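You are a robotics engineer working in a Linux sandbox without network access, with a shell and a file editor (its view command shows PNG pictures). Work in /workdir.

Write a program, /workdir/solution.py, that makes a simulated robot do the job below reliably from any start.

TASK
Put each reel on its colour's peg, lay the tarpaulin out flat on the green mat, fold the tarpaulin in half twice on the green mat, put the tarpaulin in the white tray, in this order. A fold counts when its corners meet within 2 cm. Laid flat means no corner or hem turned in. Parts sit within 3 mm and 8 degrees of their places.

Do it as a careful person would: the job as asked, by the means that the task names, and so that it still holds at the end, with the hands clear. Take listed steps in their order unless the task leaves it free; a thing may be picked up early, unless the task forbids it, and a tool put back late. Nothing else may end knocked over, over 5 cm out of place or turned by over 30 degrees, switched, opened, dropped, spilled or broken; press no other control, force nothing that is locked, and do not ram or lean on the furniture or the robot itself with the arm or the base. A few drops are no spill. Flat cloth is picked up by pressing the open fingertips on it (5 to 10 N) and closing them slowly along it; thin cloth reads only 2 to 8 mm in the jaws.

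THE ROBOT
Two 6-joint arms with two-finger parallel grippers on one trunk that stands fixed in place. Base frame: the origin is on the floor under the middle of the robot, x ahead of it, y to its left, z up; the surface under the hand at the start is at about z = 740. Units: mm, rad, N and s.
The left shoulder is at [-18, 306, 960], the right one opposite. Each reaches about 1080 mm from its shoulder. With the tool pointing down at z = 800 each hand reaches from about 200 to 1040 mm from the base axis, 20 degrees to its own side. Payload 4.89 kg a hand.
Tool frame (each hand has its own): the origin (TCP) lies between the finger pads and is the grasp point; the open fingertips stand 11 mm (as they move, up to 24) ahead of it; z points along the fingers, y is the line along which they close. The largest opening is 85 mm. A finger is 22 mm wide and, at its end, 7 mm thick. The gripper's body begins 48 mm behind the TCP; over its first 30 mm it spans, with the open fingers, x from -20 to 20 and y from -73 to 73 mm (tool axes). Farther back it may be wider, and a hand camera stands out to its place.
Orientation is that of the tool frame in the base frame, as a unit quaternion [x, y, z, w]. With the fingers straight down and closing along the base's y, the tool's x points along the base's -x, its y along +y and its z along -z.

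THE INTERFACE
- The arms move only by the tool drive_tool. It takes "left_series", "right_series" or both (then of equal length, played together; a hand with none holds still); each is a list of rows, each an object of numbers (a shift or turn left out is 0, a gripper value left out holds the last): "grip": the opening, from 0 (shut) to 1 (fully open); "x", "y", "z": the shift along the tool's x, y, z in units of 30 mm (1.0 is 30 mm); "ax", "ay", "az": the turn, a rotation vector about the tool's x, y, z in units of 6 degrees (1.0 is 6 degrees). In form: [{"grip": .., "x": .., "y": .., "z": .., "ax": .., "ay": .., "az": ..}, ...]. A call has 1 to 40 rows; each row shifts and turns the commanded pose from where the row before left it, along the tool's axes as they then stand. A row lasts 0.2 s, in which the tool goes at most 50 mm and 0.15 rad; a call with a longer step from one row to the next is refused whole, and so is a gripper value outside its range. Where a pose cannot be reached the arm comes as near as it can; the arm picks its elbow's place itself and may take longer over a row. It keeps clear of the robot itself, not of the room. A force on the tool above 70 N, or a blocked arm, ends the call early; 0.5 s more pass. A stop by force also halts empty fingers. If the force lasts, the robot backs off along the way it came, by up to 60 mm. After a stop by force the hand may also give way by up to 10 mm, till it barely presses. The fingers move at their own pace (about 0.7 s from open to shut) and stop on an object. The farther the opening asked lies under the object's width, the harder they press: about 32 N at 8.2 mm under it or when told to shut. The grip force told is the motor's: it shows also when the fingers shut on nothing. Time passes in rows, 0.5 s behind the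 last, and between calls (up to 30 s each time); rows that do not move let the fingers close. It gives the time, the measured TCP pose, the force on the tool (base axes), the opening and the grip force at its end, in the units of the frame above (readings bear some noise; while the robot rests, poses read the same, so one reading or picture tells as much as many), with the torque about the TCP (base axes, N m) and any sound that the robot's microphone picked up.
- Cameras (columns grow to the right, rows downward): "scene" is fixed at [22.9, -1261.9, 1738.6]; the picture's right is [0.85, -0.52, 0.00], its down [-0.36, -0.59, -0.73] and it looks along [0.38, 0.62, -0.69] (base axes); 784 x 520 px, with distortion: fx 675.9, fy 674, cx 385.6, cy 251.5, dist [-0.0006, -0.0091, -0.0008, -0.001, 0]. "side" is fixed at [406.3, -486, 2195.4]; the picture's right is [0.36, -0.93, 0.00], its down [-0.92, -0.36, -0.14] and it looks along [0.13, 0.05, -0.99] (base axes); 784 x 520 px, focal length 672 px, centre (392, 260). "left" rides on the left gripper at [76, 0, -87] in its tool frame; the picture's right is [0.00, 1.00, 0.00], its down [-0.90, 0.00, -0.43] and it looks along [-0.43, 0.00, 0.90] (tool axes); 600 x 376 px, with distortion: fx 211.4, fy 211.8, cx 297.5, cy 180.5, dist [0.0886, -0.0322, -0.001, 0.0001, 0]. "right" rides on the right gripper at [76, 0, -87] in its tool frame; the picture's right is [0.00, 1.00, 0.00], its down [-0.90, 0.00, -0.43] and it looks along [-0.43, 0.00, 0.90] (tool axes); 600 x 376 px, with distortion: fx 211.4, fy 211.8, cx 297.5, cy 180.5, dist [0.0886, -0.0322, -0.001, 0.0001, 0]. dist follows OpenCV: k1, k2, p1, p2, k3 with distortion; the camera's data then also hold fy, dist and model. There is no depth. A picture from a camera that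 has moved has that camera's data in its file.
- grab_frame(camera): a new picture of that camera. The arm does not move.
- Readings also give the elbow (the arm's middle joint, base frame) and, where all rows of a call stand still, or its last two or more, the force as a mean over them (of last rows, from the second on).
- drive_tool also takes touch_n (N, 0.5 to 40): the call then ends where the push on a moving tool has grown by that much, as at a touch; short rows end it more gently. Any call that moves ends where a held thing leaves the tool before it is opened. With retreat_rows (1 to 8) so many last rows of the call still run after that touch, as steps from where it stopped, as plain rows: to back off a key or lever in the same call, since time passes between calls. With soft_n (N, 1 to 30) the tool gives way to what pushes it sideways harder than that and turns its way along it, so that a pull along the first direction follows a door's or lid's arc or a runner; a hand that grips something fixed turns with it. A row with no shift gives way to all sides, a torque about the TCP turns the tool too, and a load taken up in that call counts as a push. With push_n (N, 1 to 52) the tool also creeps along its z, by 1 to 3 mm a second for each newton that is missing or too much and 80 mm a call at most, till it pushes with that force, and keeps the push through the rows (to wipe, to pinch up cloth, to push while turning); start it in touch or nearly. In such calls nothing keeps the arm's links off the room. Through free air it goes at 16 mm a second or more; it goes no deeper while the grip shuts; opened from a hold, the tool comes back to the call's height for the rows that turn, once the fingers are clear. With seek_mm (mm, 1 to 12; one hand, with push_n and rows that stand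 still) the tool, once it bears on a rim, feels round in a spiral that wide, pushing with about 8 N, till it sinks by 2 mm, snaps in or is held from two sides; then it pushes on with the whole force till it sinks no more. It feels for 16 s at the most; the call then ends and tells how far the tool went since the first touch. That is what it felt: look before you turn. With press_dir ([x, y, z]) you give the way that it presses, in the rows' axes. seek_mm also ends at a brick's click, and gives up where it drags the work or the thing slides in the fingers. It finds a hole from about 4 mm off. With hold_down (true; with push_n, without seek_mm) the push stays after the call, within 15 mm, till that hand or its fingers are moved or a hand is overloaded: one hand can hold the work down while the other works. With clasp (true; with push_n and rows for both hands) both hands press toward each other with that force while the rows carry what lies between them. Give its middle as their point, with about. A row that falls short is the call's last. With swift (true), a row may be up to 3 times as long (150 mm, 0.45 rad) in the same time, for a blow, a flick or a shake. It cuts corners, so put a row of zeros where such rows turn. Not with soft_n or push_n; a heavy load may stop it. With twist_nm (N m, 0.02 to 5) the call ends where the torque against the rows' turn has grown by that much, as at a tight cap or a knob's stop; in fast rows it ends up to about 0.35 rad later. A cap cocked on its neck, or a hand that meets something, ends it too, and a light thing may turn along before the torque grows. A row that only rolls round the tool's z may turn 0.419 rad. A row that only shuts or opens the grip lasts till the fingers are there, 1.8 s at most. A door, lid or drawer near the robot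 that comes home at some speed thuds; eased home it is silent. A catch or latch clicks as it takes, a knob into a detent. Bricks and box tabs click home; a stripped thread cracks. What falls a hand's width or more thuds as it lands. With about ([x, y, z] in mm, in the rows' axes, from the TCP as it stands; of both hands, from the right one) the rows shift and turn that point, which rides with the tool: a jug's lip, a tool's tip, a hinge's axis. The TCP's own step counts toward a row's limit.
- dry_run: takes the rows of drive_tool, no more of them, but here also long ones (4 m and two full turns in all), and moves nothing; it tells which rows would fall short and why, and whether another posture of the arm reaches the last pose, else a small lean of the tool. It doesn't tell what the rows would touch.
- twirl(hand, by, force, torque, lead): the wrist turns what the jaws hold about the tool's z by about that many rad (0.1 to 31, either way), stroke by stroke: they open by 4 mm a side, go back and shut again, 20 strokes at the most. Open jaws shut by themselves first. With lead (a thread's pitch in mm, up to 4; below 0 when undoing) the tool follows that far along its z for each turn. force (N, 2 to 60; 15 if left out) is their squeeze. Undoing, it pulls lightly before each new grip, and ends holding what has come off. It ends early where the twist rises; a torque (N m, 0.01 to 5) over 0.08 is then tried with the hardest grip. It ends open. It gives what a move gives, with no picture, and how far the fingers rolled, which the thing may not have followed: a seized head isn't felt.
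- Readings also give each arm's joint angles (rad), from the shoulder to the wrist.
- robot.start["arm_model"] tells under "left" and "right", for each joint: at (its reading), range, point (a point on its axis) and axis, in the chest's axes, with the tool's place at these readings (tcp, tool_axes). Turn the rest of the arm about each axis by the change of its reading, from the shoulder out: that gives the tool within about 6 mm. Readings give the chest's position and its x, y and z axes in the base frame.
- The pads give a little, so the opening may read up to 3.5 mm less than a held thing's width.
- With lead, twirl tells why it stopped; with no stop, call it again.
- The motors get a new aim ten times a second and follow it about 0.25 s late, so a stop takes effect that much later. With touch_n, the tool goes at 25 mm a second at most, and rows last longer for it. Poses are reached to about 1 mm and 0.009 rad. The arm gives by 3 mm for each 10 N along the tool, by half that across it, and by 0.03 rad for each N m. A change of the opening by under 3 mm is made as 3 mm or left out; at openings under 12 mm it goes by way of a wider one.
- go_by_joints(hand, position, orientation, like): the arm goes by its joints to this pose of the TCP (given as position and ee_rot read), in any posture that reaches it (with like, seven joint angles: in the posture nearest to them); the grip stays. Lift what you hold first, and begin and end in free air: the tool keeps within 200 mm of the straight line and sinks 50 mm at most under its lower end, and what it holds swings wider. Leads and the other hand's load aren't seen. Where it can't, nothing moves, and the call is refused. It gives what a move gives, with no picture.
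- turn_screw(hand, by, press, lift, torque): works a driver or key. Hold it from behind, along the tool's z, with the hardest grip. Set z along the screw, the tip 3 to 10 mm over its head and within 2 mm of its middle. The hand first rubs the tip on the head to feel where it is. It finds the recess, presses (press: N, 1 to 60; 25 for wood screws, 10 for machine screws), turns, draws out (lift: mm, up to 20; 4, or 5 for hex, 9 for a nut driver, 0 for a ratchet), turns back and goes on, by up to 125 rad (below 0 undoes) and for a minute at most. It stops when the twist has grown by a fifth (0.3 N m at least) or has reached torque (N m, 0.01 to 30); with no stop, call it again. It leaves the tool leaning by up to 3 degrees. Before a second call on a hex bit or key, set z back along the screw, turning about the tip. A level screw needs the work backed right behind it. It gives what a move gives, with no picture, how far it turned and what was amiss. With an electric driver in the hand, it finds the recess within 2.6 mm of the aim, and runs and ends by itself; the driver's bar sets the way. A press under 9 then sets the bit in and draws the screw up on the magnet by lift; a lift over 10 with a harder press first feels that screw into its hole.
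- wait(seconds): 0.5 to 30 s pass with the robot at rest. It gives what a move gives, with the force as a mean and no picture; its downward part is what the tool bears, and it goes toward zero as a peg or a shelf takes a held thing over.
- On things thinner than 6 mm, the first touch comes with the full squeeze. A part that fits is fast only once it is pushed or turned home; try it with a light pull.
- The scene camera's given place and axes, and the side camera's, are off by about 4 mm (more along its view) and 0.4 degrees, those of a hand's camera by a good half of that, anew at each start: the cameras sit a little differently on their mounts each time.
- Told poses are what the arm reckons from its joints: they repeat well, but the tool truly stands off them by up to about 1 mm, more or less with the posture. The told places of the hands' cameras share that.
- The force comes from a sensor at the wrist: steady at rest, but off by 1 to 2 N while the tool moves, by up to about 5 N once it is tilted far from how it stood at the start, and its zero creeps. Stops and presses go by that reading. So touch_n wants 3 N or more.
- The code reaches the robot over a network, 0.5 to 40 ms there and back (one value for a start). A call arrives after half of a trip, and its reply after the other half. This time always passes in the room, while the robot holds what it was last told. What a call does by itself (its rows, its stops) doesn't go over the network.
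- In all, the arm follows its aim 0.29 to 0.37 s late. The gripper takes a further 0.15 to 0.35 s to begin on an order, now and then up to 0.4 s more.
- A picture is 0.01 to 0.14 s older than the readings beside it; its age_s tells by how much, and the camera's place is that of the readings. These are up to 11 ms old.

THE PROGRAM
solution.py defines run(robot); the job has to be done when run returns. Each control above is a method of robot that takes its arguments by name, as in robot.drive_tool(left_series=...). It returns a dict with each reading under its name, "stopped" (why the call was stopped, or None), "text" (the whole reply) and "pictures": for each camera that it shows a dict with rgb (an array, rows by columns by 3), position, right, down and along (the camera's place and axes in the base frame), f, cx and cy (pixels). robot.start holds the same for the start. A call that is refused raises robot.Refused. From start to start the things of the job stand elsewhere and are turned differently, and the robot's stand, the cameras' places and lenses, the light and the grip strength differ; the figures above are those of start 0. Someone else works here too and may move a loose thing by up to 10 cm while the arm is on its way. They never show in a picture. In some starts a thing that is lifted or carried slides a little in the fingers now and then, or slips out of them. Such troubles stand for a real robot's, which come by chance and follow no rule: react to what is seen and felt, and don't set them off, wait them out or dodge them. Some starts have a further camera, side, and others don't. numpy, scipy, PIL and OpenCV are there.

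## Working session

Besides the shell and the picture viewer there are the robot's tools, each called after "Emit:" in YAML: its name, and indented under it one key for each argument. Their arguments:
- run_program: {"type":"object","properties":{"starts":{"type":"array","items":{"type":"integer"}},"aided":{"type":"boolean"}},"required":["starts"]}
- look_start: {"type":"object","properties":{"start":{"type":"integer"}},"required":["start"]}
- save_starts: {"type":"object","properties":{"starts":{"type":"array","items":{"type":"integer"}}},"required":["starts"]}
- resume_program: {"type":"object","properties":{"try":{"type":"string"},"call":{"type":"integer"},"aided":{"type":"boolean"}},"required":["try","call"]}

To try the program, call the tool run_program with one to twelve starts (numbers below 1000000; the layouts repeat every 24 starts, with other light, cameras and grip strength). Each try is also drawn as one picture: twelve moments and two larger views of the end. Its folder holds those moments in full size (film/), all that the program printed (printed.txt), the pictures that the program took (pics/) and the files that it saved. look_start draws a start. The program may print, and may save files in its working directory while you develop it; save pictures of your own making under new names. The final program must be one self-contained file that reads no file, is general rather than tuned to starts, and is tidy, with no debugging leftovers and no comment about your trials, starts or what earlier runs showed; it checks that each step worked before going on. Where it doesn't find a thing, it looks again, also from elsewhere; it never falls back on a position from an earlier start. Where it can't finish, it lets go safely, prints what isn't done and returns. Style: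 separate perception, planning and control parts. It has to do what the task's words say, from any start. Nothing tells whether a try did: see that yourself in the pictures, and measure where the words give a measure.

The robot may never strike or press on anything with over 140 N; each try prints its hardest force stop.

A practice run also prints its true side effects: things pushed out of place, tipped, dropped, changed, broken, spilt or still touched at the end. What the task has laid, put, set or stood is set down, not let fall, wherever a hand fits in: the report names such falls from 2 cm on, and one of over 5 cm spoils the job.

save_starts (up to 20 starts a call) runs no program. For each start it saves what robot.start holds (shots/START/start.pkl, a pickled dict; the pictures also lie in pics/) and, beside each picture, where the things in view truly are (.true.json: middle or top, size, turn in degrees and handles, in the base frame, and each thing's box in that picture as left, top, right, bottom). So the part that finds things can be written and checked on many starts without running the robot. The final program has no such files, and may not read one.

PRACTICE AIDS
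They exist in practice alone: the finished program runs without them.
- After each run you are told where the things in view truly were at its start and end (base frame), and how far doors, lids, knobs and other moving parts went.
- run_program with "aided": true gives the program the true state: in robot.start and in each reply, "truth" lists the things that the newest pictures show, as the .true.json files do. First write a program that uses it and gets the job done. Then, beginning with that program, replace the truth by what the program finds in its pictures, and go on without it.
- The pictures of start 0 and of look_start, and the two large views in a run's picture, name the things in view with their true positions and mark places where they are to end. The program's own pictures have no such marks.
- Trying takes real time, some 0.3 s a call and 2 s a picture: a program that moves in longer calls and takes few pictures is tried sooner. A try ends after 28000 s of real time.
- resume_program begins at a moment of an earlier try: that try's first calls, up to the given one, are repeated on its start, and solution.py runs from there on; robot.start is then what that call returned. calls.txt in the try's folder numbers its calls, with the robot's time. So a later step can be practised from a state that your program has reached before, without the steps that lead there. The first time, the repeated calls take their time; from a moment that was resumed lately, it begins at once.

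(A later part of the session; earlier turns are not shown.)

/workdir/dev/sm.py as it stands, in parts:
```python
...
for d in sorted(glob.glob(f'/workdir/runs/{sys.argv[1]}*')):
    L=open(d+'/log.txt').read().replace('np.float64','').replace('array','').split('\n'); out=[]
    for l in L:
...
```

View /workdir/dev/o.jpg

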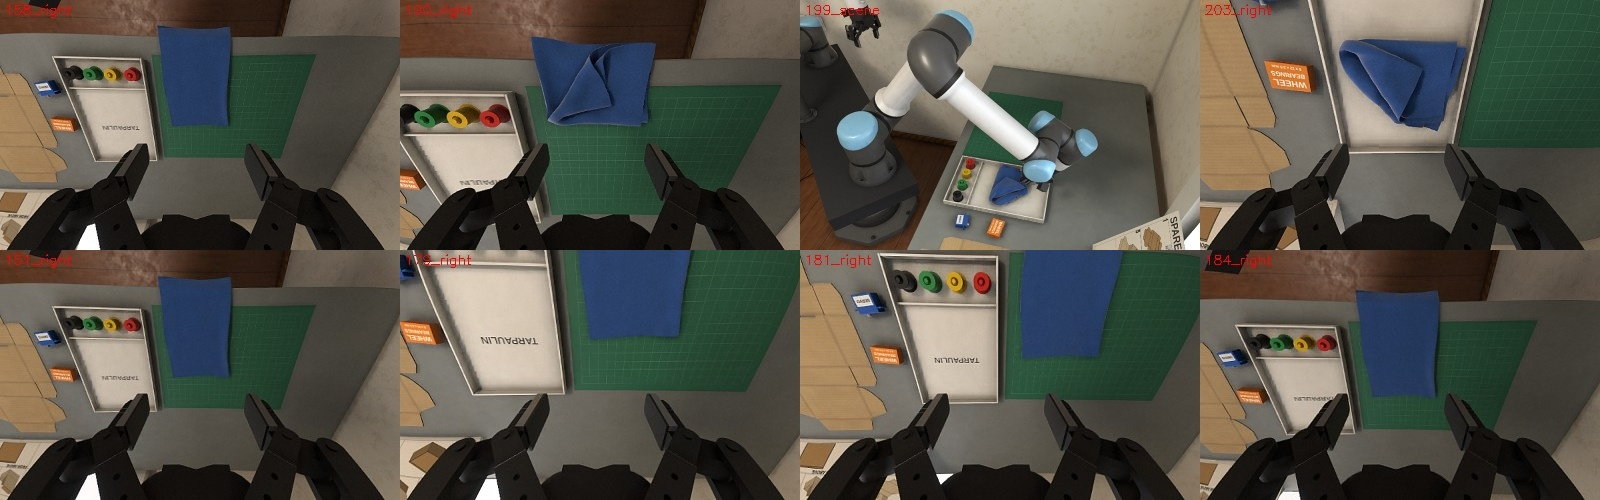

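```bash
cd /workdir; sed -n '/dry/,$p' runs/036_start0/log.txt | sed "s/np.float64//g" | cut -c1-230 | head -48; tail -4 runs/036_start0/log.txt | cut -c1-200
```

```text
  dry every row is in reach
  #12 t211.2 r46 15 rows {} ('r', [370.6, -372.3, 841.1], [-0.2, -0.1, 1.4], 84.7) 
  #13 t212.1 r48 10 rows {} ('r', [370.3, -372.2, 832.2], [-0.1, -0.1, 1.5], 84.7) 
  #14 t212.9 r49 12 rows {} ('r', [371.6, -374.2, 829.7], [-0.2, -0.2, 1.1], 84.7) 
  #15 t216.6 r60 15 rows {} ('r', [373.6, -374.0, 763.1], [0.2, -0.2, 1.1], 0.0) 
HOLD False {'right': array([-45. ,  -0.1])} open [85.2, 0.0]
PRINT The fingers did not hold the whole hem.
  #16 t219.7 r72 12 rows {} ('r', [401.8, -404.8, 777.2], [-0.1, 0.0, 0.7], 85.2) 
  #17 t221.6 r81 13 rows {} ('r', [377.4, -380.7, 740.4], [-0.1, -0.3, 1.0], 85.2) 
  #18 t222.8 r83 3 rows {} ('l', [236.9, 50.3, 1039.2], [-0.3, -0.5, 0.1], 85.2) ('r', [376.8, -381.1, 806.2], [0.1, 0.0, 0.5], 85.2) 
  #19 t226.5 r87 15 rows {} ('r', [502.4, -429.4, 1065.0], [0.0, 0.4, -0.2], 85.2) 
  #20 grab right
SHEET 1 [[ 506.9 -432.5] -42.2 [268.5 176.3]] exp [[ 505.4 -431.1] -42.2 [273.6 177.2]] [[346, -405], [544, -586], [673, -454], [464, -286]]
TARP f1 [[340, -407, 730], [346, -411, 735], [544, -586, 746], [546, -578, 743]] top 758.0 open 0.52 {'01': [-6, 4, -5], '23': [-2, -8, 3]} MAX 8.8
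  dry every row is in reach
  #21 t230.3 r94 15 rows {} ('r', [370.1, -373.2, 841.4], [0.3, -0.4, 1.3], 85.2) 
  #22 t231.2 r96 10 rows {} ('r', [369.8, -373.1, 837.0], [-0.2, -0.5, 1.3], 85.2) 
  #23 t232.1 r98 13 rows {} ('r', [371.6, -374.2, 834.7], [0.1, -0.4, 0.9], 85.2) 
  #24 t233.6 r100 15 rows {} ('r', [371.1, -375.1, 834.7], [-0.3, 0.0, 1.2], 77.3) 
HOLD True {'right': array([-45. ,  -0.1])} open [85.2, 77.3]
  #25 t234.4 r101 10 rows {} ('r', [371.1, -375.1, 834.7], [-0.3, -0.2, 1.0], 77.3) 
  #26 t238.5 r106 17 rows {} ('r', [555.3, -540.9, 777.1], [-0.8, 0.2, 0.2], 77.3) 
  #27 grab scene
TARP carry [[340, -407, 730], [346, -411, 735], [544, -586, 746], [546, -578, 743]] top 758.0 open 0.52 {'01': [-6, 4, -5], '23': [-2, -8, 3]} MAX 8.8
OFFS -1 None other None flap 24.1 lean -0.2
  #28 t240.2 r110 1 rows {} ('r', [555.2, -541.0, 776.9], [0.2, 0.2, -0.2], 19.7) 
  #29 t242.1 r113 6 rows {} ('r', [570.4, -543.9, 845.8], [-0.1, 0.5, -0.6], 19.7) 
  #30 t245.8 r118 15 rows {} ('r', [562.8, -496.6, 916.7], [0.0, -0.4, 0.1], 85.2) 
  #31 grab right
  #32 t247.1 r121 3 rows {} ('r', [548.2, -425.9, 955.3], [-0.5, 0.2, 0.2], 85.2) 
  #33 grab right
  #34 t248.6 r124 4 rows {} ('r', [563.7, -581.3, 955.5], [0.4, 0.2, 0.8], 85.2) 
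  #35 grab right
  #36 t250.0 r128 3 rows {} ('r', [464.0, -595.3, 993.9], [0.0, -0.3, -0.1], 85.2) 
  #37 grab right
  #38 t251.9 r131 6 rows {} ('r', [477.5, -411.8, 994.5], [-0.3, -0.2, 0.6], 85.2) 
  #39 grab right
CRASH Traceback (most recent call last):
  File "solution.py", line 1874, in run
    try: experiment(job)
         ~~~~~~~~~~^^^^^
  File "solution.py", line 1891, in experiment
    job.fold_again()
    ~~~~~~~~~~~~~~^^
  File "solution.py", line 1799, in new
    fn(self, *a, **k); return old(self, *a, **k)
                              ~~~^^^^^^^^^^^^^^^
  File "solution.py", line 1710, in fold_again
    raise Failed(f'{what} was not found')
<run_path>.Failed: the tarpaulin was not found

END 22:00:01 251.9
```

```bash
cd /workdir; ls dev dev/src; wc -l dev/src/*; cat dev/src/a_head.py
```

```text
dev:
_x.py
build.sh
cam0.py
crop.py
dry_rows.pkl
e1.py
e10.py
e2.py
e3.py
e4.py
e5.py
e6.py
e7.py
e8.py
e9.py
ed.py
last.sh
lay.py
lg.sh
lib0.py
lp.py
m2.sh
m_scene0.jpg
m_scene1.jpg
m_side0.jpg
m_side1.jpg
mo.py
mont.py
o.jpg
o2.jpg
sheets.py
show.sh
skew.py
sm.py
src
src_bak1
src_ctx5
src_ctx6
summ.py
t1.py
t10.py
t11.py
t12.py
t13.py
t14.py
t15.py
t16.py
t17.py
t18.py
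t19.py
t2.py
t3.py
t4.py
t5.py
t6.py
t7.py
t8.py
t9.py
tents.py
v0.py
v1.py
v2.py
x1.py
x2.py
x3.py
x4.py
x5.py
x6.py
x7.py
x8.py
x9.py
xb.sh
xlib.py
zoom.py

dev/src:
a_head.py
b_perception.py
c_planning.py
d_control.py
e_job.py
z_harness.py
  161 dev/src/a_head.py
  353 dev/src/b_perception.py
  548 dev/src/c_planning.py
  295 dev/src/d_control.py
  401 dev/src/e_job.py
   93 dev/src/z_harness.py
 1851 total
"""Put the reels on their pegs, then lay out, fold and stow the tarpaulin.

Lengths are in mm, angles in rad, and places in the robot's base frame.
"""
import copy
import itertools
import math
import re
from collections import namedtuple

import cv2
import numpy as np
from scipy.ndimage import gaussian_filter1d
from scipy.optimize import least_squares
from scipy.spatial.transform import Rotation

# The things of the job.
TABLE_Z = 740.0
MAT_Z = TABLE_Z + 2
MAT_SIZE = (330.0, 410.0)
TRAY_FLOOR_Z = TABLE_Z + 5
TRAY_RIM_Z = TABLE_Z + 36
TRAY_SIZE = (330.0, 210.0)
BAY_SIZE = (240.0, 198.0)
PEG_TOP_Z = TABLE_Z + 39
PEGS_TO_TRAY = 125.0
PEGS_TO_BAY = 163.0
PEGS_TO_DIVIDER = 39.0
WALL = 4.0
PEG_RADIUS = 5.0
DISC_RADIUS = 17.9
REEL_RADIUS = 14.5
REEL_HEIGHT = 26.0
TARP_SIZE = (270.0, 360.0)
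COLOURS = ('black', 'green', 'yellow', 'red')

# The robot.
HANDS = ('left', 'right')
FULL_OPENING = 85.0
CAMERA_IN_TOOL = np.array([76.0, 0.0, -87.0])


class Failed(Exception):
    """A step did not work."""


# ======================================================================
# Geometry
# ======================================================================

UP = np.array([0.0, 0.0, 1.0])
Pose = namedtuple('Pose', 'p R')


def length(vector):
    return math.sqrt(vector @ vector)


def unit(vector):
    return vector / length(vector)


def heading(angle):
    return np.array([math.cos(angle), math.sin(angle), 0.0])


def bearing(vector):
    return math.atan2(vector[1], vector[0])


def left_of(vector):
    return np.array([-vector[1], vector[0], 0.0])


def wrap(angle):
    return (angle + math.pi) % (2 * math.pi) - math.pi


def at_height(point, z):
    return np.array([point[0], point[1], z])


def apart(first, second):
    """Distance between two points, seen from above."""
    return math.hypot(first[0] - second[0], first[1] - second[1])


def turn(rotation_vector):
    return cv2.Rodrigues(np.asarray(rotation_vector, float))[0]


def tilt(lean):
    """The rotation that tips downward fingers toward the level vector lean, by its length."""
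    return turn(-left_of(lean))


def pointing(yaw, lean=(0.0, 0.0)):
    """Tool axes with the fingers down and the camera behind them, seen along yaw."""
    ahead = heading(yaw)
    return tilt(lean) @ np.column_stack([-ahead, left_of(ahead), -UP])


def yaw_and_lean(axes):
    """The inverse of pointing()."""
    lean = heading(bearing(axes[:, 2])) * math.acos(min(1.0, -axes[2, 2]))
    return bearing(-tilt(-lean) @ axes[:, 0]), lean


def finger_length(opening):
    """How far the fingertips stand ahead of the TCP at this opening."""
    return math.sqrt(57.5 ** 2 - (opening / 2 - 5.6) ** 2) - 33


def tips_at(point, axes, opening=0.0):
    """The pose that has the middle between the fingertips at point."""
    return Pose(point - axes[:, 2] * finger_length(opening), axes)


def raised(pose, height):
    return Pose(pose.p + height * UP, pose.R)


class Rect:
    """A level rectangle with axes u and v; v points to the left of u."""

    def __init__(self, centre, angle, size):
        self.centre = at_height(centre, 0.0)
        self.angle = angle
        self.size = np.array(size, float)
        self.u = heading(angle)
        self.v = left_of(self.u)

    @classmethod
    def around(cls, points):
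        centre, size, degrees = cv2.minAreaRect(np.float32(points[:, :2]))
        return cls(centre, math.radians(degrees), size)

    def at(self, a, b, z=0.0):
        return self.centre + a * self.u + b * self.v + z * UP

    def local(self, points):
        return (points - self.centre) @ np.column_stack([self.u, self.v])

    def corners(self):
        return np.array([self.at(*(self.size / 2 * signs))
                         for signs in ((-1, -1), (1, -1), (1, 1), (-1, 1))])

    def margin(self, points):
        """How far inside the rectangle the outermost of the points lies."""
        return float(np.min(self.size / 2 - np.abs(self.local(points))))

    def grown(self, margin):
        return Rect(self.centre, self.angle, self.size + 2 * margin)

    def facing(self, direction):
        """The same rectangle, with u along the side that is nearest to direction."""
        quarters = round(wrap(bearing(direction) - self.angle) / (math.pi / 2))
        size = self.size[::-1] if quarters % 2 else self.size
        return Rect(self.centre, self.angle + quarters * math.pi / 2, size)
```

```bash
cd /workdir; cat dev/src/d_control.py
```

```text
# ======================================================================
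# Control
# ======================================================================

SLIDE_FORCE = 5.0
CLOSING_ROWS = 6
RELEASE_OPENING = 26.0
PINCH_FORCE = 7.0
TENSION = 2.5
LAY_STEP = 18
LAYER_READING = 0.83


def rows_along(starts, paths, step):
    """Rows for drive_tool that take the hands through their poses together, at most step mm a row."""
    rows = {hand: [] for hand in paths}
    now = dict(starts)
    for goals in zip(*paths.values()):
        goals = dict(zip(paths, goals))
        spins = {hand: Rotation.from_matrix(now[hand].R.T @ goal.R).as_rotvec() for hand, goal in goals.items()}
        count = max(math.ceil(max(length(goal.p - now[hand].p) / step, length(spins[hand]) / 0.141, 1))
                    for hand, goal in goals.items())
        for hand, goal in goals.items():
            axes, shift, spin = now[hand].R, (goal.p - now[hand].p) / count, spins[hand] / count
            for _ in range(count):
                values = [*(axes.T @ shift / 30), *(np.degrees(spin) / 6)]
                rows[hand].append(dict(zip(('x', 'y', 'z', 'ax', 'ay', 'az'), map(float, values))))
                axes = axes @ turn(spin)
        now = goals
    return rows


class Rig:
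    """The robot's hands and cameras."""

    def __init__(self, robot):
        self.robot = robot
        self.readings = dict(robot.start)
        self.mounts = {}
        self.space = None

    def pose(self, hand):
        return Pose(np.array(self.readings[f'{hand}_position'], float),
                    Rotation.from_quat(self.readings[f'{hand}_ee_rot']).as_matrix())

    def opening(self, hand):
        return self.readings[f'{hand}_opening']

    def force(self, hand):
        return np.array(self.readings[f'{hand}_force'], float)

    def tips(self, hand):
        pose = self.pose(hand)
        return pose.p + pose.R[:, 2] * finger_length(self.opening(hand))

    def view(self, camera):
        reply = self.robot.grab_frame(camera=camera)
        self.readings.update(reply)
        return View(camera, reply['pictures'][camera]).remounted(self.mounts.get(camera, np.zeros(6)))

    def drive(self, rows, **options):
        """Play the rows; returns why they were stopped, or None."""
        for first in range(0, len(next(iter(rows.values()))), 40):
            series = {f'{hand}_series': part[first:first + 40] for hand, part in rows.items()}
            self.readings.update(self.robot.drive_tool(**series, **options))
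            if self.readings['stopped']:
                return self.readings['stopped']
        return None

    def follow(self, paths, step=40.0, opening=None, **options):
        rows = rows_along({hand: self.pose(hand) for hand in paths}, paths, step)
        if opening is not None:
            for part in rows.values():
                part[0]['grip'] = opening / FULL_OPENING
        return self.drive(rows, **options)

    def hold_still(self, hands, rows, **options):
        return self.drive({hand: [{'x': 0.0} for _ in range(rows)] for hand in hands}, **options)

    def grip(self, hands, opening, **options):
        return self.drive({hand: [{'grip': opening / FULL_OPENING}] for hand in hands}, **options)

    def rise(self, hands, opening=None):
        """Straight up till the fingertips are clear of everything on the table."""
        heights = {hand: max(0.0, PEG_TOP_Z + 25 - self.tips(hand)[2]) for hand in hands}
        if max(heights.values()) > 8:
            self.follow({hand: [raised(self.pose(hand), heights[hand])] for hand in hands}, 25, opening)

    def travel(self, goals, opening=None):
        """Go through free air to {hand: pose}, with the other arm out of the way."""
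        routes = self.space.routes({hand: self.pose(hand) for hand in goals}, goals)
        if len(goals) == 1:
            self.make_room(*next(iter(routes.items())))
        elif min(self.space.gap(dict(zip(routes, poses))) for poses in zip(*routes.values())) < 5:
            for hand in goals:
                self.park(hand, [self.pose(other_hand(hand))])
            routes = self.space.routes({hand: self.pose(hand) for hand in goals}, goals)
        stopped = self.follow(routes, opening=opening)
        if not stopped and self.miss(goals) > 4:
            stopped = self.follow({hand: [goal] for hand, goal in goals.items()})
        if stopped or self.miss(goals) > 4:
            raise Failed(stopped or 'a hand did not get to its place')

    def miss(self, goals):
        return max(length(self.pose(hand).p - goal.p) for hand, goal in goals.items())

    def make_room(self, hand, poses, room=50):
        """Park the other arm if it is near these poses of hand."""
        other = other_hand(hand)
        idle = self.pose(other)
        if min(self.space.gap({hand: pose, other: idle}) for pose in poses) < room or idle.p[2] < TABLE_Z + 220:
            self.park(other, poses + [self.pose(hand)])

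    def park(self, hand, other_poses):
        self.rise([hand])
        now = self.pose(hand)
        goal = self.space.parking(hand, now, other_hand(hand), other_poses)
        self.follow(self.space.routes({hand: now}, {hand: goal}), opening=FULL_OPENING)

    def look(self, hands, point, height, yaw, ahead=0.0):
        """A picture of point from above, by the first of the hands that gets there, or None."""
        for hand in hands:
            pose = self.space.look_pose(hand, point, height, yaw, ahead)
            if pose:
                self.rise(HANDS)
                self.travel({hand: pose}, FULL_OPENING)
                return self.view(hand)
        return None

    def press(self, poses, opening, force):
        """Set the open fingertips on the cloth at {hand: pose} and press."""
        self.travel({hand: raised(pose, 62) for hand, pose in poses.items()}, opening)
        if self.follow({hand: [raised(pose, 5)] for hand, pose in poses.items()}, 20):
            raise Failed('a hand met something on its way down to the tarpaulin')
        self.hold_still(poses, 3, push_n=force)

    def slide(self, plan):
        if len(plan.paths) == 1:
            self.make_room(*next(iter(plan.paths.items())))
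        self.press({hand: poses[0] for hand, poses in plan.paths.items()}, SLIDE_OPENING, SLIDE_FORCE)
        paths = {hand: [Pose(at_height(pose.p, self.pose(hand).p[2]), pose.R) for pose in poses[1:]]
                 for hand, poses in plan.paths.items()}
        self.follow(paths, 16, push_n=SLIDE_FORCE)
        self.rise(paths)

    def pinch(self, plan):
        """Gather the cloth between the fingers; returns whether every hand holds it."""
        self.press({hand: raised(tips_at(spot, plan.axes[hand], FOLD_OPENING), 11 * abs(plan.axes[hand][2, 0]))
                    for hand, spot in plan.spots.items()}, FOLD_OPENING, PINCH_FORCE)
        openings = np.linspace(FOLD_OPENING, 0, CLOSING_ROWS + 1)[1:]
        rows = [{'grip': float(opening / FULL_OPENING), 'x': 0.001} for opening in openings] + [{'x': 0.0}] * 3
        self.drive({hand: rows for hand in plan.spots}, push_n=PINCH_FORCE)
        return self.holds_cloth(plan.spots)

    def holds_cloth(self, hands):
        return all(self.opening(hand) > 1.2 for hand in hands)

    def unpinch(self, plan):
        """Spread the gathered cloth out again and let go of it."""
        rows = [{'grip': float(opening / FULL_OPENING), 'x': 0.001}
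                for opening in np.linspace(0, FOLD_OPENING, 6)[1:]] + [{'x': 0.0}] * 3
        self.drive({hand: rows for hand in plan.spots}, push_n=SLIDE_FORCE)
        self.rise(plan.spots)

    def tauten(self, spots):
        """Move the hands apart till the cloth between them is taut; returns the shift of each."""
        middle = np.mean(list(spots.values()), 0)
        outward = {hand: unit(spot - middle) for hand, spot in spots.items()}
        starts = {hand: self.pose(hand) for hand in spots}
        shift = 0.0
        while shift < 7 and -np.mean([self.force(hand) @ way for hand, way in outward.items()]) < TENSION:
            shift += 1.0
            self.follow({hand: [Pose(start.p + shift * outward[hand], start.R)] for hand, start in starts.items()})
        return {hand: shift * way for hand, way in outward.items()}

    def carry(self, paths):
        """Take the held cloth along the paths, with a halt before it comes down; returns whether it is still held.

        If it is not, the hands go back the way they came.
        """
        paths = {hand: [self.pose(hand)] + path for hand, path in paths.items()}
        lead = next(iter(paths))
        points = np.array([pose.p for pose in paths[lead]])
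        halt = np.flatnonzero(points[:, 2] > points[:, 2].max() - 5)[-1] + 1
        for part in (slice(1, halt), slice(halt, None)):
            if self.follow({hand: path[part] for hand, path in paths.items()}, LAY_STEP) or not self.holds_cloth(paths):
                away = np.linalg.norm(points - self.pose(lead).p, axis=1)
                leg = np.argmin(away[:-1] + away[1:] - np.linalg.norm(np.diff(points, axis=0), axis=1))
                self.follow({hand: path[leg::-1] for hand, path in paths.items()}, LAY_STEP)
                return False
        return True

    def tent(self, plan):
        """Lift the pinched cloth a little and draw it taut; returns the paths for the rest of the track."""
        paths = {hand: track_poses(at_height(self.tips(hand), spot[2]), self.pose(hand).R, plan.direction, plan.track)
                 for hand, spot in plan.spots.items()}
        if self.follow({hand: path[:1] for hand, path in paths.items()}, LAY_STEP) or not self.holds_cloth(paths):
            return None
        shifts = self.tauten(plan.spots)
        return {hand: [Pose(pose.p + shifts[hand], pose.R) for pose in path[1:]] for hand, path in paths.items()}

    def put_back(self, plan):
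        """Lower the pinched cloth to where it was taken, and let go of it."""
        self.follow({hand: [raised(self.pose(hand), MAT_Z + 12 - self.tips(hand)[2])] for hand in plan.spots}, 15)
        self.grip(plan.spots, FOLD_OPENING)
        self.rise(plan.spots)

    def let_slip(self, hands, opening):
        """Open the leaning fingers a little and draw them back, so that the cloth's end sinks flat."""
        self.grip(hands, opening)
        poses = {hand: self.pose(hand) for hand in hands}
        self.follow({hand: [Pose(pose.p - 70 * pose.R[:, 2], pose.R)] for hand, pose in poses.items()}, 12)

    def reaches(self, poses):
        """Whether the hands get to {hand: pose} without meeting the robot's own body."""
        for hand, pose in poses.items():
            rows = rows_along({hand: self.pose(hand)}, {hand: [pose]}, 50)[hand]
            short = re.search(r'short: row ([\d, ]*\d)', self.robot.dry_run(**{f'{hand}_series': rows})['text'])
            if short and int(short[1].split()[-1]) == len(rows):
                return False
        return True

    def take_hem(self, plan, layers):
        """Scoop up the hem that juts out over the table's edge; returns whether so many layers are held."""
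        stations = scoop(plan.grasp)
        self.rise(HANDS)
        if len(plan.grips) == 1:
            self.make_room(*next(iter(hem_paths(plan.grips, stations + plan.stations).items())))
        self.travel({hand: path[0] for hand, path in hem_paths(plan.grips, stations).items()}, FULL_OPENING)
        for part, step in ((stations[1:3], 15), (stations[3:], 8)):
            stopped = self.follow(hem_paths(plan.grips, part), step)
            if stopped:
                raise Failed(stopped)
        self.work_jaws(plan.grips, closing(plan.grasp)[1:])
        return all(self.opening(hand) > layers * LAYER_READING for hand in plan.grips)

    def leave_hem(self, plan):
        """Undo take_hem."""
        self.work_jaws(plan.grips, closing(plan.grasp)[-2::-1])
        self.follow(hem_paths(plan.grips, scoop(plan.grasp)[-2::-1]), 15)

    def work_jaws(self, grips, stations):
        rows = rows_along({hand: self.pose(hand) for hand in grips}, hem_paths(grips, stations), 20)
        for part in rows.values():
            for row, station in zip(part, stations):
                row['grip'] = station.opening / FULL_OPENING
            part += [{'x': 0.0}] * 2
        self.drive(rows)

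    def take_reel(self, hand, pose, opening=REEL_OPENING):
        """Come down on the reel, grip it and lift it."""
        above = raised(pose, REEL_CARRY_Z - MAT_Z - REEL_HEIGHT / 2)
        self.travel({hand: above}, opening)
        if not self.follow({hand: [pose]}, 12, touch_n=8):
            self.grip([hand], REEL_GRIP)
        gripped = self.holds_reel(hand)
        if not gripped:
            self.grip([hand], opening)
        if self.follow({hand: [above]}, 20) or not self.holds_reel(hand):
            raise Failed('it slipped out of the fingers' if gripped else 'the fingers missed it')

    def holds_reel(self, hand):
        return REEL_HEIGHT - 2.5 < self.opening(hand) < 2 * REEL_RADIUS + 3

    def holds_reel_by_its_ends(self, hand):
        return self.opening(hand) < REEL_HEIGHT + 1

    def seat_reel(self, hand, pose):
        """Lower the reel over the peg, feeling for it if need be; returns whether it went all the way down."""
        above = Pose(at_height(pose.p, self.pose(hand).p[2]), pose.R)
        self.travel({hand: above})
        self.follow({hand: [above]})
        for attempt in range(4):
            self.follow({hand: [raised(pose, -3)]}, 5, touch_n=4 + attempt)
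            left = self.pose(hand).p[2] - pose.p[2]
            if left < 4 or not self.holds_reel(hand):
                return left < 4
            if attempt == 1 and left > PEG_TOP_Z - TRAY_FLOOR_Z - 4:
                self.hold_still([hand], 3, push_n=6, seek_mm=4, press_dir=list(-pose.R[2]))
        return False

    def set_down(self, hand, pose=None):
        """Lower what the hand holds, over pose if one is given, till it touches; let go and rise."""
        if pose:
            self.travel({hand: Pose(at_height(pose.p, self.pose(hand).p[2]), pose.R)})
            self.follow({hand: [raised(pose, 12)]}, 15)
        self.follow({hand: [raised(self.pose(hand), MAT_Z - self.tips(hand)[2])]}, 6, touch_n=3)
        self.grip([hand], REEL_RELEASE + 6)
        self.rise([hand])


def other_hand(hand):
    return HANDS[1 - HANDS.index(hand)]
```

```bash
cd /workdir; cat dev/src/e_job.py
```

```text
# ======================================================================
# The job
# ======================================================================

FLAT = 10.0
EVEN = 14.0
MET = 8.0
SIZE_TOLERANCE = 25.0
HEM_RELEASE = 20.0


class Job:
    """The steps of the job, each checked before the next begins."""

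    def __init__(self, robot):
        self.rig = Rig(robot)
        self.space = self.hands = self.tray = self.pegs = self.tarp = self.sheet = self.edge = None
        self.open_side = self.lower_shift = None
        self.reels = {}
        self.seated = set()
        self.folds_done = 0

    def steps(self):
        return ([('finding the mat, the tray and the reels', self.survey)]
                + [(f'the {colour} reel on its peg', lambda colour=colour: self.put_on_peg(colour))
                   for colour in COLOURS]
                + [('laying the tarpaulin out', self.lay_out), ('the first fold', self.fold),
                   ('the second fold', self.fold_again), ('the tarpaulin in the tray', self.stow)])

    # ---- looking

    def search(self, find, point, height, what, yaw=None):
        """Look down at point, and then from places around it, till find(view) gives something."""
        mat = self.space.mat
        yaw = mat.angle if yaw is None else yaw
        for a, b, rise in ((0, 0, 1.0), (-60, 40, 1.15), (60, -60, 1.15), (0, -140, 1.3), (-120, 0, 1.3)):
            spot = at_height(point + a * mat.u + b * mat.v, MAT_Z)
            view = self.rig.look(self.hands, spot, rise * height, yaw, ahead=0.19 * height)
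            found = None if view is None else find(view)
            if found is not None:
                return found
        raise Failed(f'{what} was not found')

    def survey(self):
        start = self.rig.robot.start
        views = [View(camera, picture) for camera, picture in start['pictures'].items()]
        found = find_mat(views) or find_mat(views + [self.rig.view(camera) for camera in start['pictures']])
        if not found:
            raise Failed('the mat was not found')
        self.space = self.rig.space = Workspace(start, *found)
        self.hands = self.space.hands_near(self.space.mat.centre)

        def overview(view):
            found = find_mat([view])
            pegs = found and find_pegs(view, found[0].grown(330))
            tray = pegs and find_tray(view, pegs)
            return (view, found, pegs, tray) if tray else None

        self.rig.make_room(self.hands[0], [self.rig.pose(self.hands[0])], 400)
        view, found, self.pegs, self.tray = self.search(overview, self.space.mat.centre, 470, 'the tray')
        self.space = self.rig.space = Workspace(start, *found)
        self.tarp = found[1]
        self.note_reels(view, self.space.mat.grown(120))
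        for hand in self.hands[::-1]:
            if not self.calibrate(hand):
                self.locate_tray()
                self.calibrate(hand)

    def locate_tray(self):
        near = self.tray.outline.at(-70, 0)

        def tray_and_pegs(view):
            pegs = find_pegs(view, Rect(near, self.space.mat.angle, (600, 500)))
            tray = pegs and find_tray(view, pegs)
            return (tray, pegs) if tray else None

        self.tray, self.pegs = self.search(tray_and_pegs, near, 340, 'the tray')

    def note_reels(self, view, area):
        for colour in set(COLOURS) - self.seated:
            place = find_reel(view, area, colour, self.pegs)
            if place is not None:
                self.reels[colour] = place

    def calibrate(self, hand):
        """Learn how the hand's camera sits on its mount, from the pegs' discs seen from four sides."""
        facing = bearing(self.tray.outline.centre - self.space.arms[hand].base)
        sightings = []
        for yaw in facing + np.radians([135, 45, -45, -135]):
            view = self.rig.look([hand], min(self.pegs.values(), key=heading(yaw).dot), 175, yaw)
            for colour in COLOURS if view else ():
                disc = find_round_top(view, at_height(self.pegs[colour], TRAY_FLOOR_Z), colour, DISC_RADIUS, 20)
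                if disc:
                    sightings.append((view, colour, *disc))
        fit = fit_mount(sightings)
        if fit:
            self.rig.mounts[hand] = fit[0]
            self.pegs.update(fit[1])
        return bool(fit)

    # ---- the reels

    def put_on_peg(self, colour):
        for _ in range(8):
            try:
                square, centre = self.inspect_reel(colour)
                plan = centre is not None and self.reel_plan(colour)
                if plan:
                    return self.carry_reel(colour, plan)
                self.rescue(colour, square, centre is not None)
            except Failed as failure:
                print(f'The {colour} reel: {failure}.')
                self.reels.pop(colour, None)
                self.rig.rise(HANDS)
        raise Failed(f'the {colour} reel could not be put on its peg')

    def reel_plan(self, colour):
        """The plan for taking the reel straight to its peg, or None."""
        if self.tray.outline.margin(self.reels[colour]) > 0:
            return None
        others = [place for name, place in self.reels.items() if name != colour]
        return plan_reel(self.space, self.hands, self.reels[colour], self.pegs[colour], others, self.tray)

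    def inspect_reel(self, colour):
        """Look at the reel from close by; returns the square it covers, and its centre if it stands upright."""
        mat = self.space.mat

        def reel_in(view):
            self.note_reels(view, Rect(mat.at(60, -90), mat.angle, (520, 900)))
            return self.reels.get(colour)

        if colour not in self.reels:
            self.search(reel_in, mat.at(0, -130), 470, 'it')
        for _ in range(3):
            guess, plan = at_height(self.reels[colour], MAT_Z + REEL_HEIGHT), self.reel_plan(colour)
            view = self.rig.look([plan.hand] if plan else self.hands, guess, 145, plan.yaw if plan else mat.angle)
            if view is None:
                raise Failed('no hand gets near it')
            del self.reels[colour]
            self.note_reels(view, Rect(guess, 0.0, (280, 280)))
            top = find_round_top(view, guess, colour, REEL_RADIUS, 20)
            square = None if top else find_fallen_reel(view, guess, colour, self.pegs, self.seated)
            top = top or square and find_circle(view, at_height(square.centre, guess[2] + 1), REEL_RADIUS)
            if top:
                self.reels[colour] = centre = at_height(top[0], MAT_Z + REEL_HEIGHT / 2)
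                return Rect(centre, 0.0, (2 * REEL_RADIUS,) * 2), centre
            if square:
                self.reels[colour] = square.centre
                if apart(square.centre, guess) < 12:
                    return square, None
            if colour not in self.reels:
                break
        raise Failed('it is no longer where it was seen')

    def rescue(self, colour, square, upright):
        """Bring a reel that is far off, in the tray or on its side to the middle of the mat, and stand it up."""
        rig = self.rig
        columns = [(peg, REEL_RADIUS if name in self.seated else PEG_RADIUS) for name, peg in self.pegs.items()]
        columns += [(place, REEL_RADIUS + 3) for name, place in self.reels.items() if name != colour]
        plan = plan_rescue(self.space, self.hands, square, upright, columns, self.tray)
        if plan is None:
            raise Failed('the fingers cannot get round it')
        hand, pose = plan.hand, rescue_pose(plan.place, plan.yaw, plan.lean)
        rig.take_reel(hand, plan.pick, plan.opening)
        if not upright and not plan.lean:
            if rig.holds_reel_by_its_ends(hand):
                quarter = math.copysign(math.pi / 2, wrap(self.space.arms[hand].facing(pose) - plan.yaw))
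                rig.set_down(hand, rescue_pose(plan.place, plan.yaw + quarter))
                rig.take_reel(hand, pose)
            rig.travel({hand: Pose(at_height(pose.p, rig.pose(hand).p[2]), pose.R)})
            pose = rescue_pose(plan.place, plan.yaw, TIPPING_LEAN)
        rig.set_down(hand, pose)
        self.reels[colour] = plan.place

    def carry_reel(self, colour, plan):
        rig = self.rig
        pick = reel_pose(self.reels[colour], plan.pick_axes)
        rig.take_reel(plan.hand, pick)
        try:
            self.seat(colour, plan)
        except Failed:
            if rig.holds_reel(plan.hand):
                rig.rise([plan.hand])
                rig.set_down(plan.hand, pick)
                self.locate_tray()
            raise
        self.seated.add(colour)
        del self.reels[colour]

    def seat(self, colour, plan):
        rig, peg = self.rig, at_height(self.pegs[colour], TRAY_FLOOR_Z)
        rig.travel({plan.hand: camera_over(peg, reel_pose(at_height(peg, REEL_CARRY_Z), plan.place_axes))})
        disc = find_round_top(rig.view(plan.hand), peg, colour, DISC_RADIUS, 20)
        if not disc:
            raise Failed('its peg is not where it was seen')
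        self.pegs[colour] = peg = disc[0]
        if not rig.seat_reel(plan.hand, reel_pose(peg + REEL_HEIGHT / 2 * UP, plan.place_axes)):
            raise Failed('it did not go down over the peg')
        rig.grip([plan.hand], REEL_RELEASE)
        rig.rise([plan.hand])
        if not reel_is_seated(rig.view(plan.hand), peg, colour):
            raise Failed('it is not seen on its peg')

    # ---- the tarpaulin

    def measure(self, expected):
        """Look at the tarpaulin as a whole."""
        def whole_sheet(view):
            sheet = find_sheet(view, expected, MAT_Z + 1.5 * 2 ** self.folds_done)
            return sheet if sheet and view.project(sheet.rect.grown(8).corners() + MAT_Z * UP)[1].all() else None

        depth = np.ptp(self.space.mat.local(expected.corners())[:, 0])
        self.sheet = self.search(whole_sheet, expected.centre, 1.15 * depth + 85, 'the tarpaulin')

    def slide(self, plan):
        if not plan:
            raise Failed('the hands cannot reach the tarpaulin where they would have to')
        self.rig.slide(plan)
        self.measure(plan.result)

    def arrange(self):
        """Smooth and move the sheet till it lies flat on the mat where both hands can fold it; returns that plan."""
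        mat = self.space.mat
        for _ in range(12):
            short = slack(self.sheet.corners, TARP_SIZE).max(1)
            on_mat = mat.margin(self.sheet.corners) > 2
            stretch = short.max() > FLAT and plan_stretch(self.space, self.sheet, TARP_SIZE, short.argmax())
            fold = on_mat and short.max() <= FLAT and plan_fold(self.space, self.sheet)
            if fold:
                return fold
            place = not stretch and place_for_fold(self.space, self.sheet.rect)
            self.slide(stretch or place and plan_pull(self.space, self.sheet.rect, place))
        raise Failed('it does not lie flat on the mat')

    def lay_out(self):
        mat = self.space.mat
        expected = Rect(self.tarp, mat.angle + math.pi / 2, TARP_SIZE)
        sheet = self.search(lambda view: find_sheet(view, expected, MAT_Z), mat.at(0, MAT_SIZE[1] / 2 - 40), 480,
                            'the tarpaulin')
        edge = sheet.corners[0] - sheet.corners[3]
        inward = left_of(unit(edge))
        rect = Rect((sheet.corners[0] + sheet.corners[3] + inward * TARP_SIZE[0]) / 2, bearing(inward), TARP_SIZE)
        place = place_for_fold(self.space, rect)
        self.slide(place and plan_pull(self.space, rect, place))
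        self.arrange()

    def corner_gaps(self, plan):
        """How far apart the corners would come to lie, judged from the lifted fold; None if they are not seen."""
        rig = self.rig
        tips = {hand: at_height(rig.tips(hand), MAT_Z + 1) for hand in HANDS}
        along = unit(tips['left'] - tips['right'])
        spread = self.sheet.rect.size[1] / 2 - FOLD_OPENING / 2 - 0.8 * plan.track[0][1]
        gaps = []
        for hand, outward in zip(HANDS, (along, -along)):
            view = rig.view(hand)
            corners = [find_corner(view, tips[hand] + 18 * outward + spread * side, unit(outward + side))
                       for side in (plan.direction, -plan.direction)]
            if any(corner is None for corner in corners):
                return None
            gaps.append([(corners[1] - corners[0]) @ along,
                         np.diff([abs((corner - tips[hand]) @ left_of(along)) for corner in corners])[0]])
        return np.array(gaps)

    def fold(self):
        rig = self.rig
        for _ in range(6):
            plan = self.arrange()
            if rig.pinch(plan):
                paths = rig.tent(plan)
                gaps = self.corner_gaps(plan) if paths else None
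                if gaps is not None and np.linalg.norm(gaps, axis=1).max() < EVEN and rig.carry(paths):
                    rig.let_slip(HANDS, RELEASE_OPENING)
                    self.open_side, self.lower_shift = -plan.direction, lower_layer_shift(self.sheet, plan.direction)
                    return self.check_fold(plan.result)
                rig.put_back(plan)
            else:
                rig.unpinch(plan)
            self.measure(self.sheet.rect)
        raise Failed('the hands got no even hold of the tarpaulin')

    def check_fold(self, expected):
        self.folds_done += 1
        self.measure(expected)
        self.check_shape(self.space.mat, 'on the mat')

    def check_shape(self, place, where):
        """The tarpaulin has to have the size that its folds give it, and to lie within place."""
        size = np.divide(TARP_SIZE, (self.folds_done, 2))
        if np.abs(np.sort(self.sheet.rect.size) - np.sort(size)).max() > SIZE_TOLERANCE:
            raise Failed(f'it does not lie neatly folded {where}')
        if place.margin(self.sheet.corners) < -15:
            raise Failed(f'it does not lie wholly {where}')

    def half_turn(self):
        self.slide(plan_half_turn(self.space, self.sheet.rect))
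        self.open_side = -self.open_side

    def loose_side(self):
        """1 if the loose corners lie on the left, seen from the table's edge, and -1 if on the right."""
        return 1 if self.open_side @ self.space.mat.v > 0 else -1

    def jut_out(self, flat, overhangs):
        """Slide the folded sheet, whose shape is that of flat, till its near hem juts out over the table's edge."""
        mat = self.space.mat
        room = (mat.size[1] - flat.rect.size[1]) / 2 - 18
        side = np.clip(mat.local(40 * left_of(heading(0)))[1], -room, room)
        if self.edge is None:
            self.edge = self.search(lambda view: find_table_edge(view, mat, side), mat.at(-mat.size[0] / 2, side), 300,
                                    "the table's edge")
        for _ in range(5):
            self.sheet = straightened(self.sheet, flat)
            depths, along = self.edge.local(self.sheet.corners[[0, 3]]).T
            if np.all(abs(depths + overhangs) < 4.5) and abs(along.mean() - side) < 15:
                return Station(self.edge.at(-SCOOP_GAP, along.mean(), TABLE_Z + 5), self.edge.angle, SCOOP_LEAN)
            now = self.sheet.rect
            self.slide(plan_shift(self.space, [now, over_the_edge(self.sheet, self.edge, side, overhangs)],
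                                  min(0.0, 70 - now.size[0] / 2)))
        raise Failed("its hem does not come to lie along the table's edge")

    def carry_by_hem(self, overhangs, plans):
        """Take all layers of the near hem at the table's edge, and carry it by the first usable of plans(grasp)."""
        rig = self.rig
        flat = self.sheet = sheet_facing(self.sheet, self.space.mat.u)
        for more in (0, 3, 6):
            grasp = self.jut_out(flat, overhangs + more)
            plan = next((plan for plan in plans(grasp)
                         if rig.reaches({hand: path[1] for hand, path in hem_paths(plan.grips, scoop(grasp)).items()})),
                        None)
            if plan is None:
                raise Failed("the hands cannot reach the hem at the table's edge")
            if rig.take_hem(plan, 2 ** self.folds_done) and rig.carry(hem_paths(plan.grips, plan.stations)):
                return plan
            print('The fingers did not hold the whole hem.')
            rig.leave_hem(plan)
            self.measure(self.sheet.rect)
        raise Failed('the fingers got no hold of its hem')

    def fold_again(self):
        if self.lower_shift @ self.space.mat.u > 2:
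            self.half_turn()
        side = self.loose_side()
        plan = self.carry_by_hem(np.full(2, OVERHANG),
                                 lambda grasp: second_fold_plans(self.space, self.sheet, grasp, side))
        for _ in range(2):
            offset = self.corner_offset(plan, side)
            if offset is None or length(offset) < MET:
                break
            plan = corrected(plan, *(0.7 * offset))
            if not self.rig.carry(hem_paths(plan.grips, plan.stations[-2:2:-1] + plan.stations[2:])):
                break
        self.rig.let_slip(plan.grips, HEM_RELEASE)
        landing, half = plan_landing(self.sheet, side), self.sheet.rect.size[0] / 2
        self.check_fold(Rect(landing.at(-half / 2, 0), landing.angle, (half, landing.size[1])))

    def corner_offset(self, plan, side):
        """How far the lower corner at side lies ahead and to the left of where the held one will fall.

        None where the camera of the hand that holds that corner has no steep view of it.
        """
        hand = 'left' if side > 0 else 'right'
        if len(plan.grips) == 1 or plan.grips[hand].slant > 0.46:
            return None
        held = Rect(self.rig.tips(hand), plan.stations[-1].angle, (0, 0))
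        landing = held.at(flap(self.sheet, plan.grasp), side * HEM_INSET, MAT_Z + 2)
        corner = find_corner(self.rig.view(hand), landing, unit(held.u + side * held.v))
        return None if corner is None else held.local(corner) - held.local(landing)

    def stow(self):
        self.half_turn()
        self.locate_tray()
        side, bay = self.loose_side(), self.tray.bay.facing(self.space.mat.u)
        plan = self.carry_by_hem(OVERHANG + np.array([7, 0])[::side],
                                 lambda grasp: stow_plans(self.space, self.sheet, grasp, side, bay))
        self.rig.let_slip(plan.grips, HEM_RELEASE - 4)
        self.measure(Rect(bay.centre, bay.angle, self.sheet.rect.size))
        self.check_shape(bay, 'in the tray')

    def let_go(self):
        """Set down whatever is held, and take both hands away."""
        if self.space is None:
            return
        for hand in HANDS:
            if 1.2 < self.rig.opening(hand) < REEL_RELEASE - 4:
                self.rig.set_down(hand)
        for hand in HANDS:
            self.rig.park(hand, [self.rig.pose(other_hand(hand))])


def run(robot):
    job = Job(robot)
    steps = job.steps()
    for number, (_, step) in enumerate(steps):
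        try:
            step()
        except (Failed, robot.Refused) as failure:
            print(f'Stopped: {failure}.')
            print('Not done: ' + '; '.join(name for name, _ in steps[number:]) + '.')
            break
    else:
        print('Done.')
    job.let_go()
```

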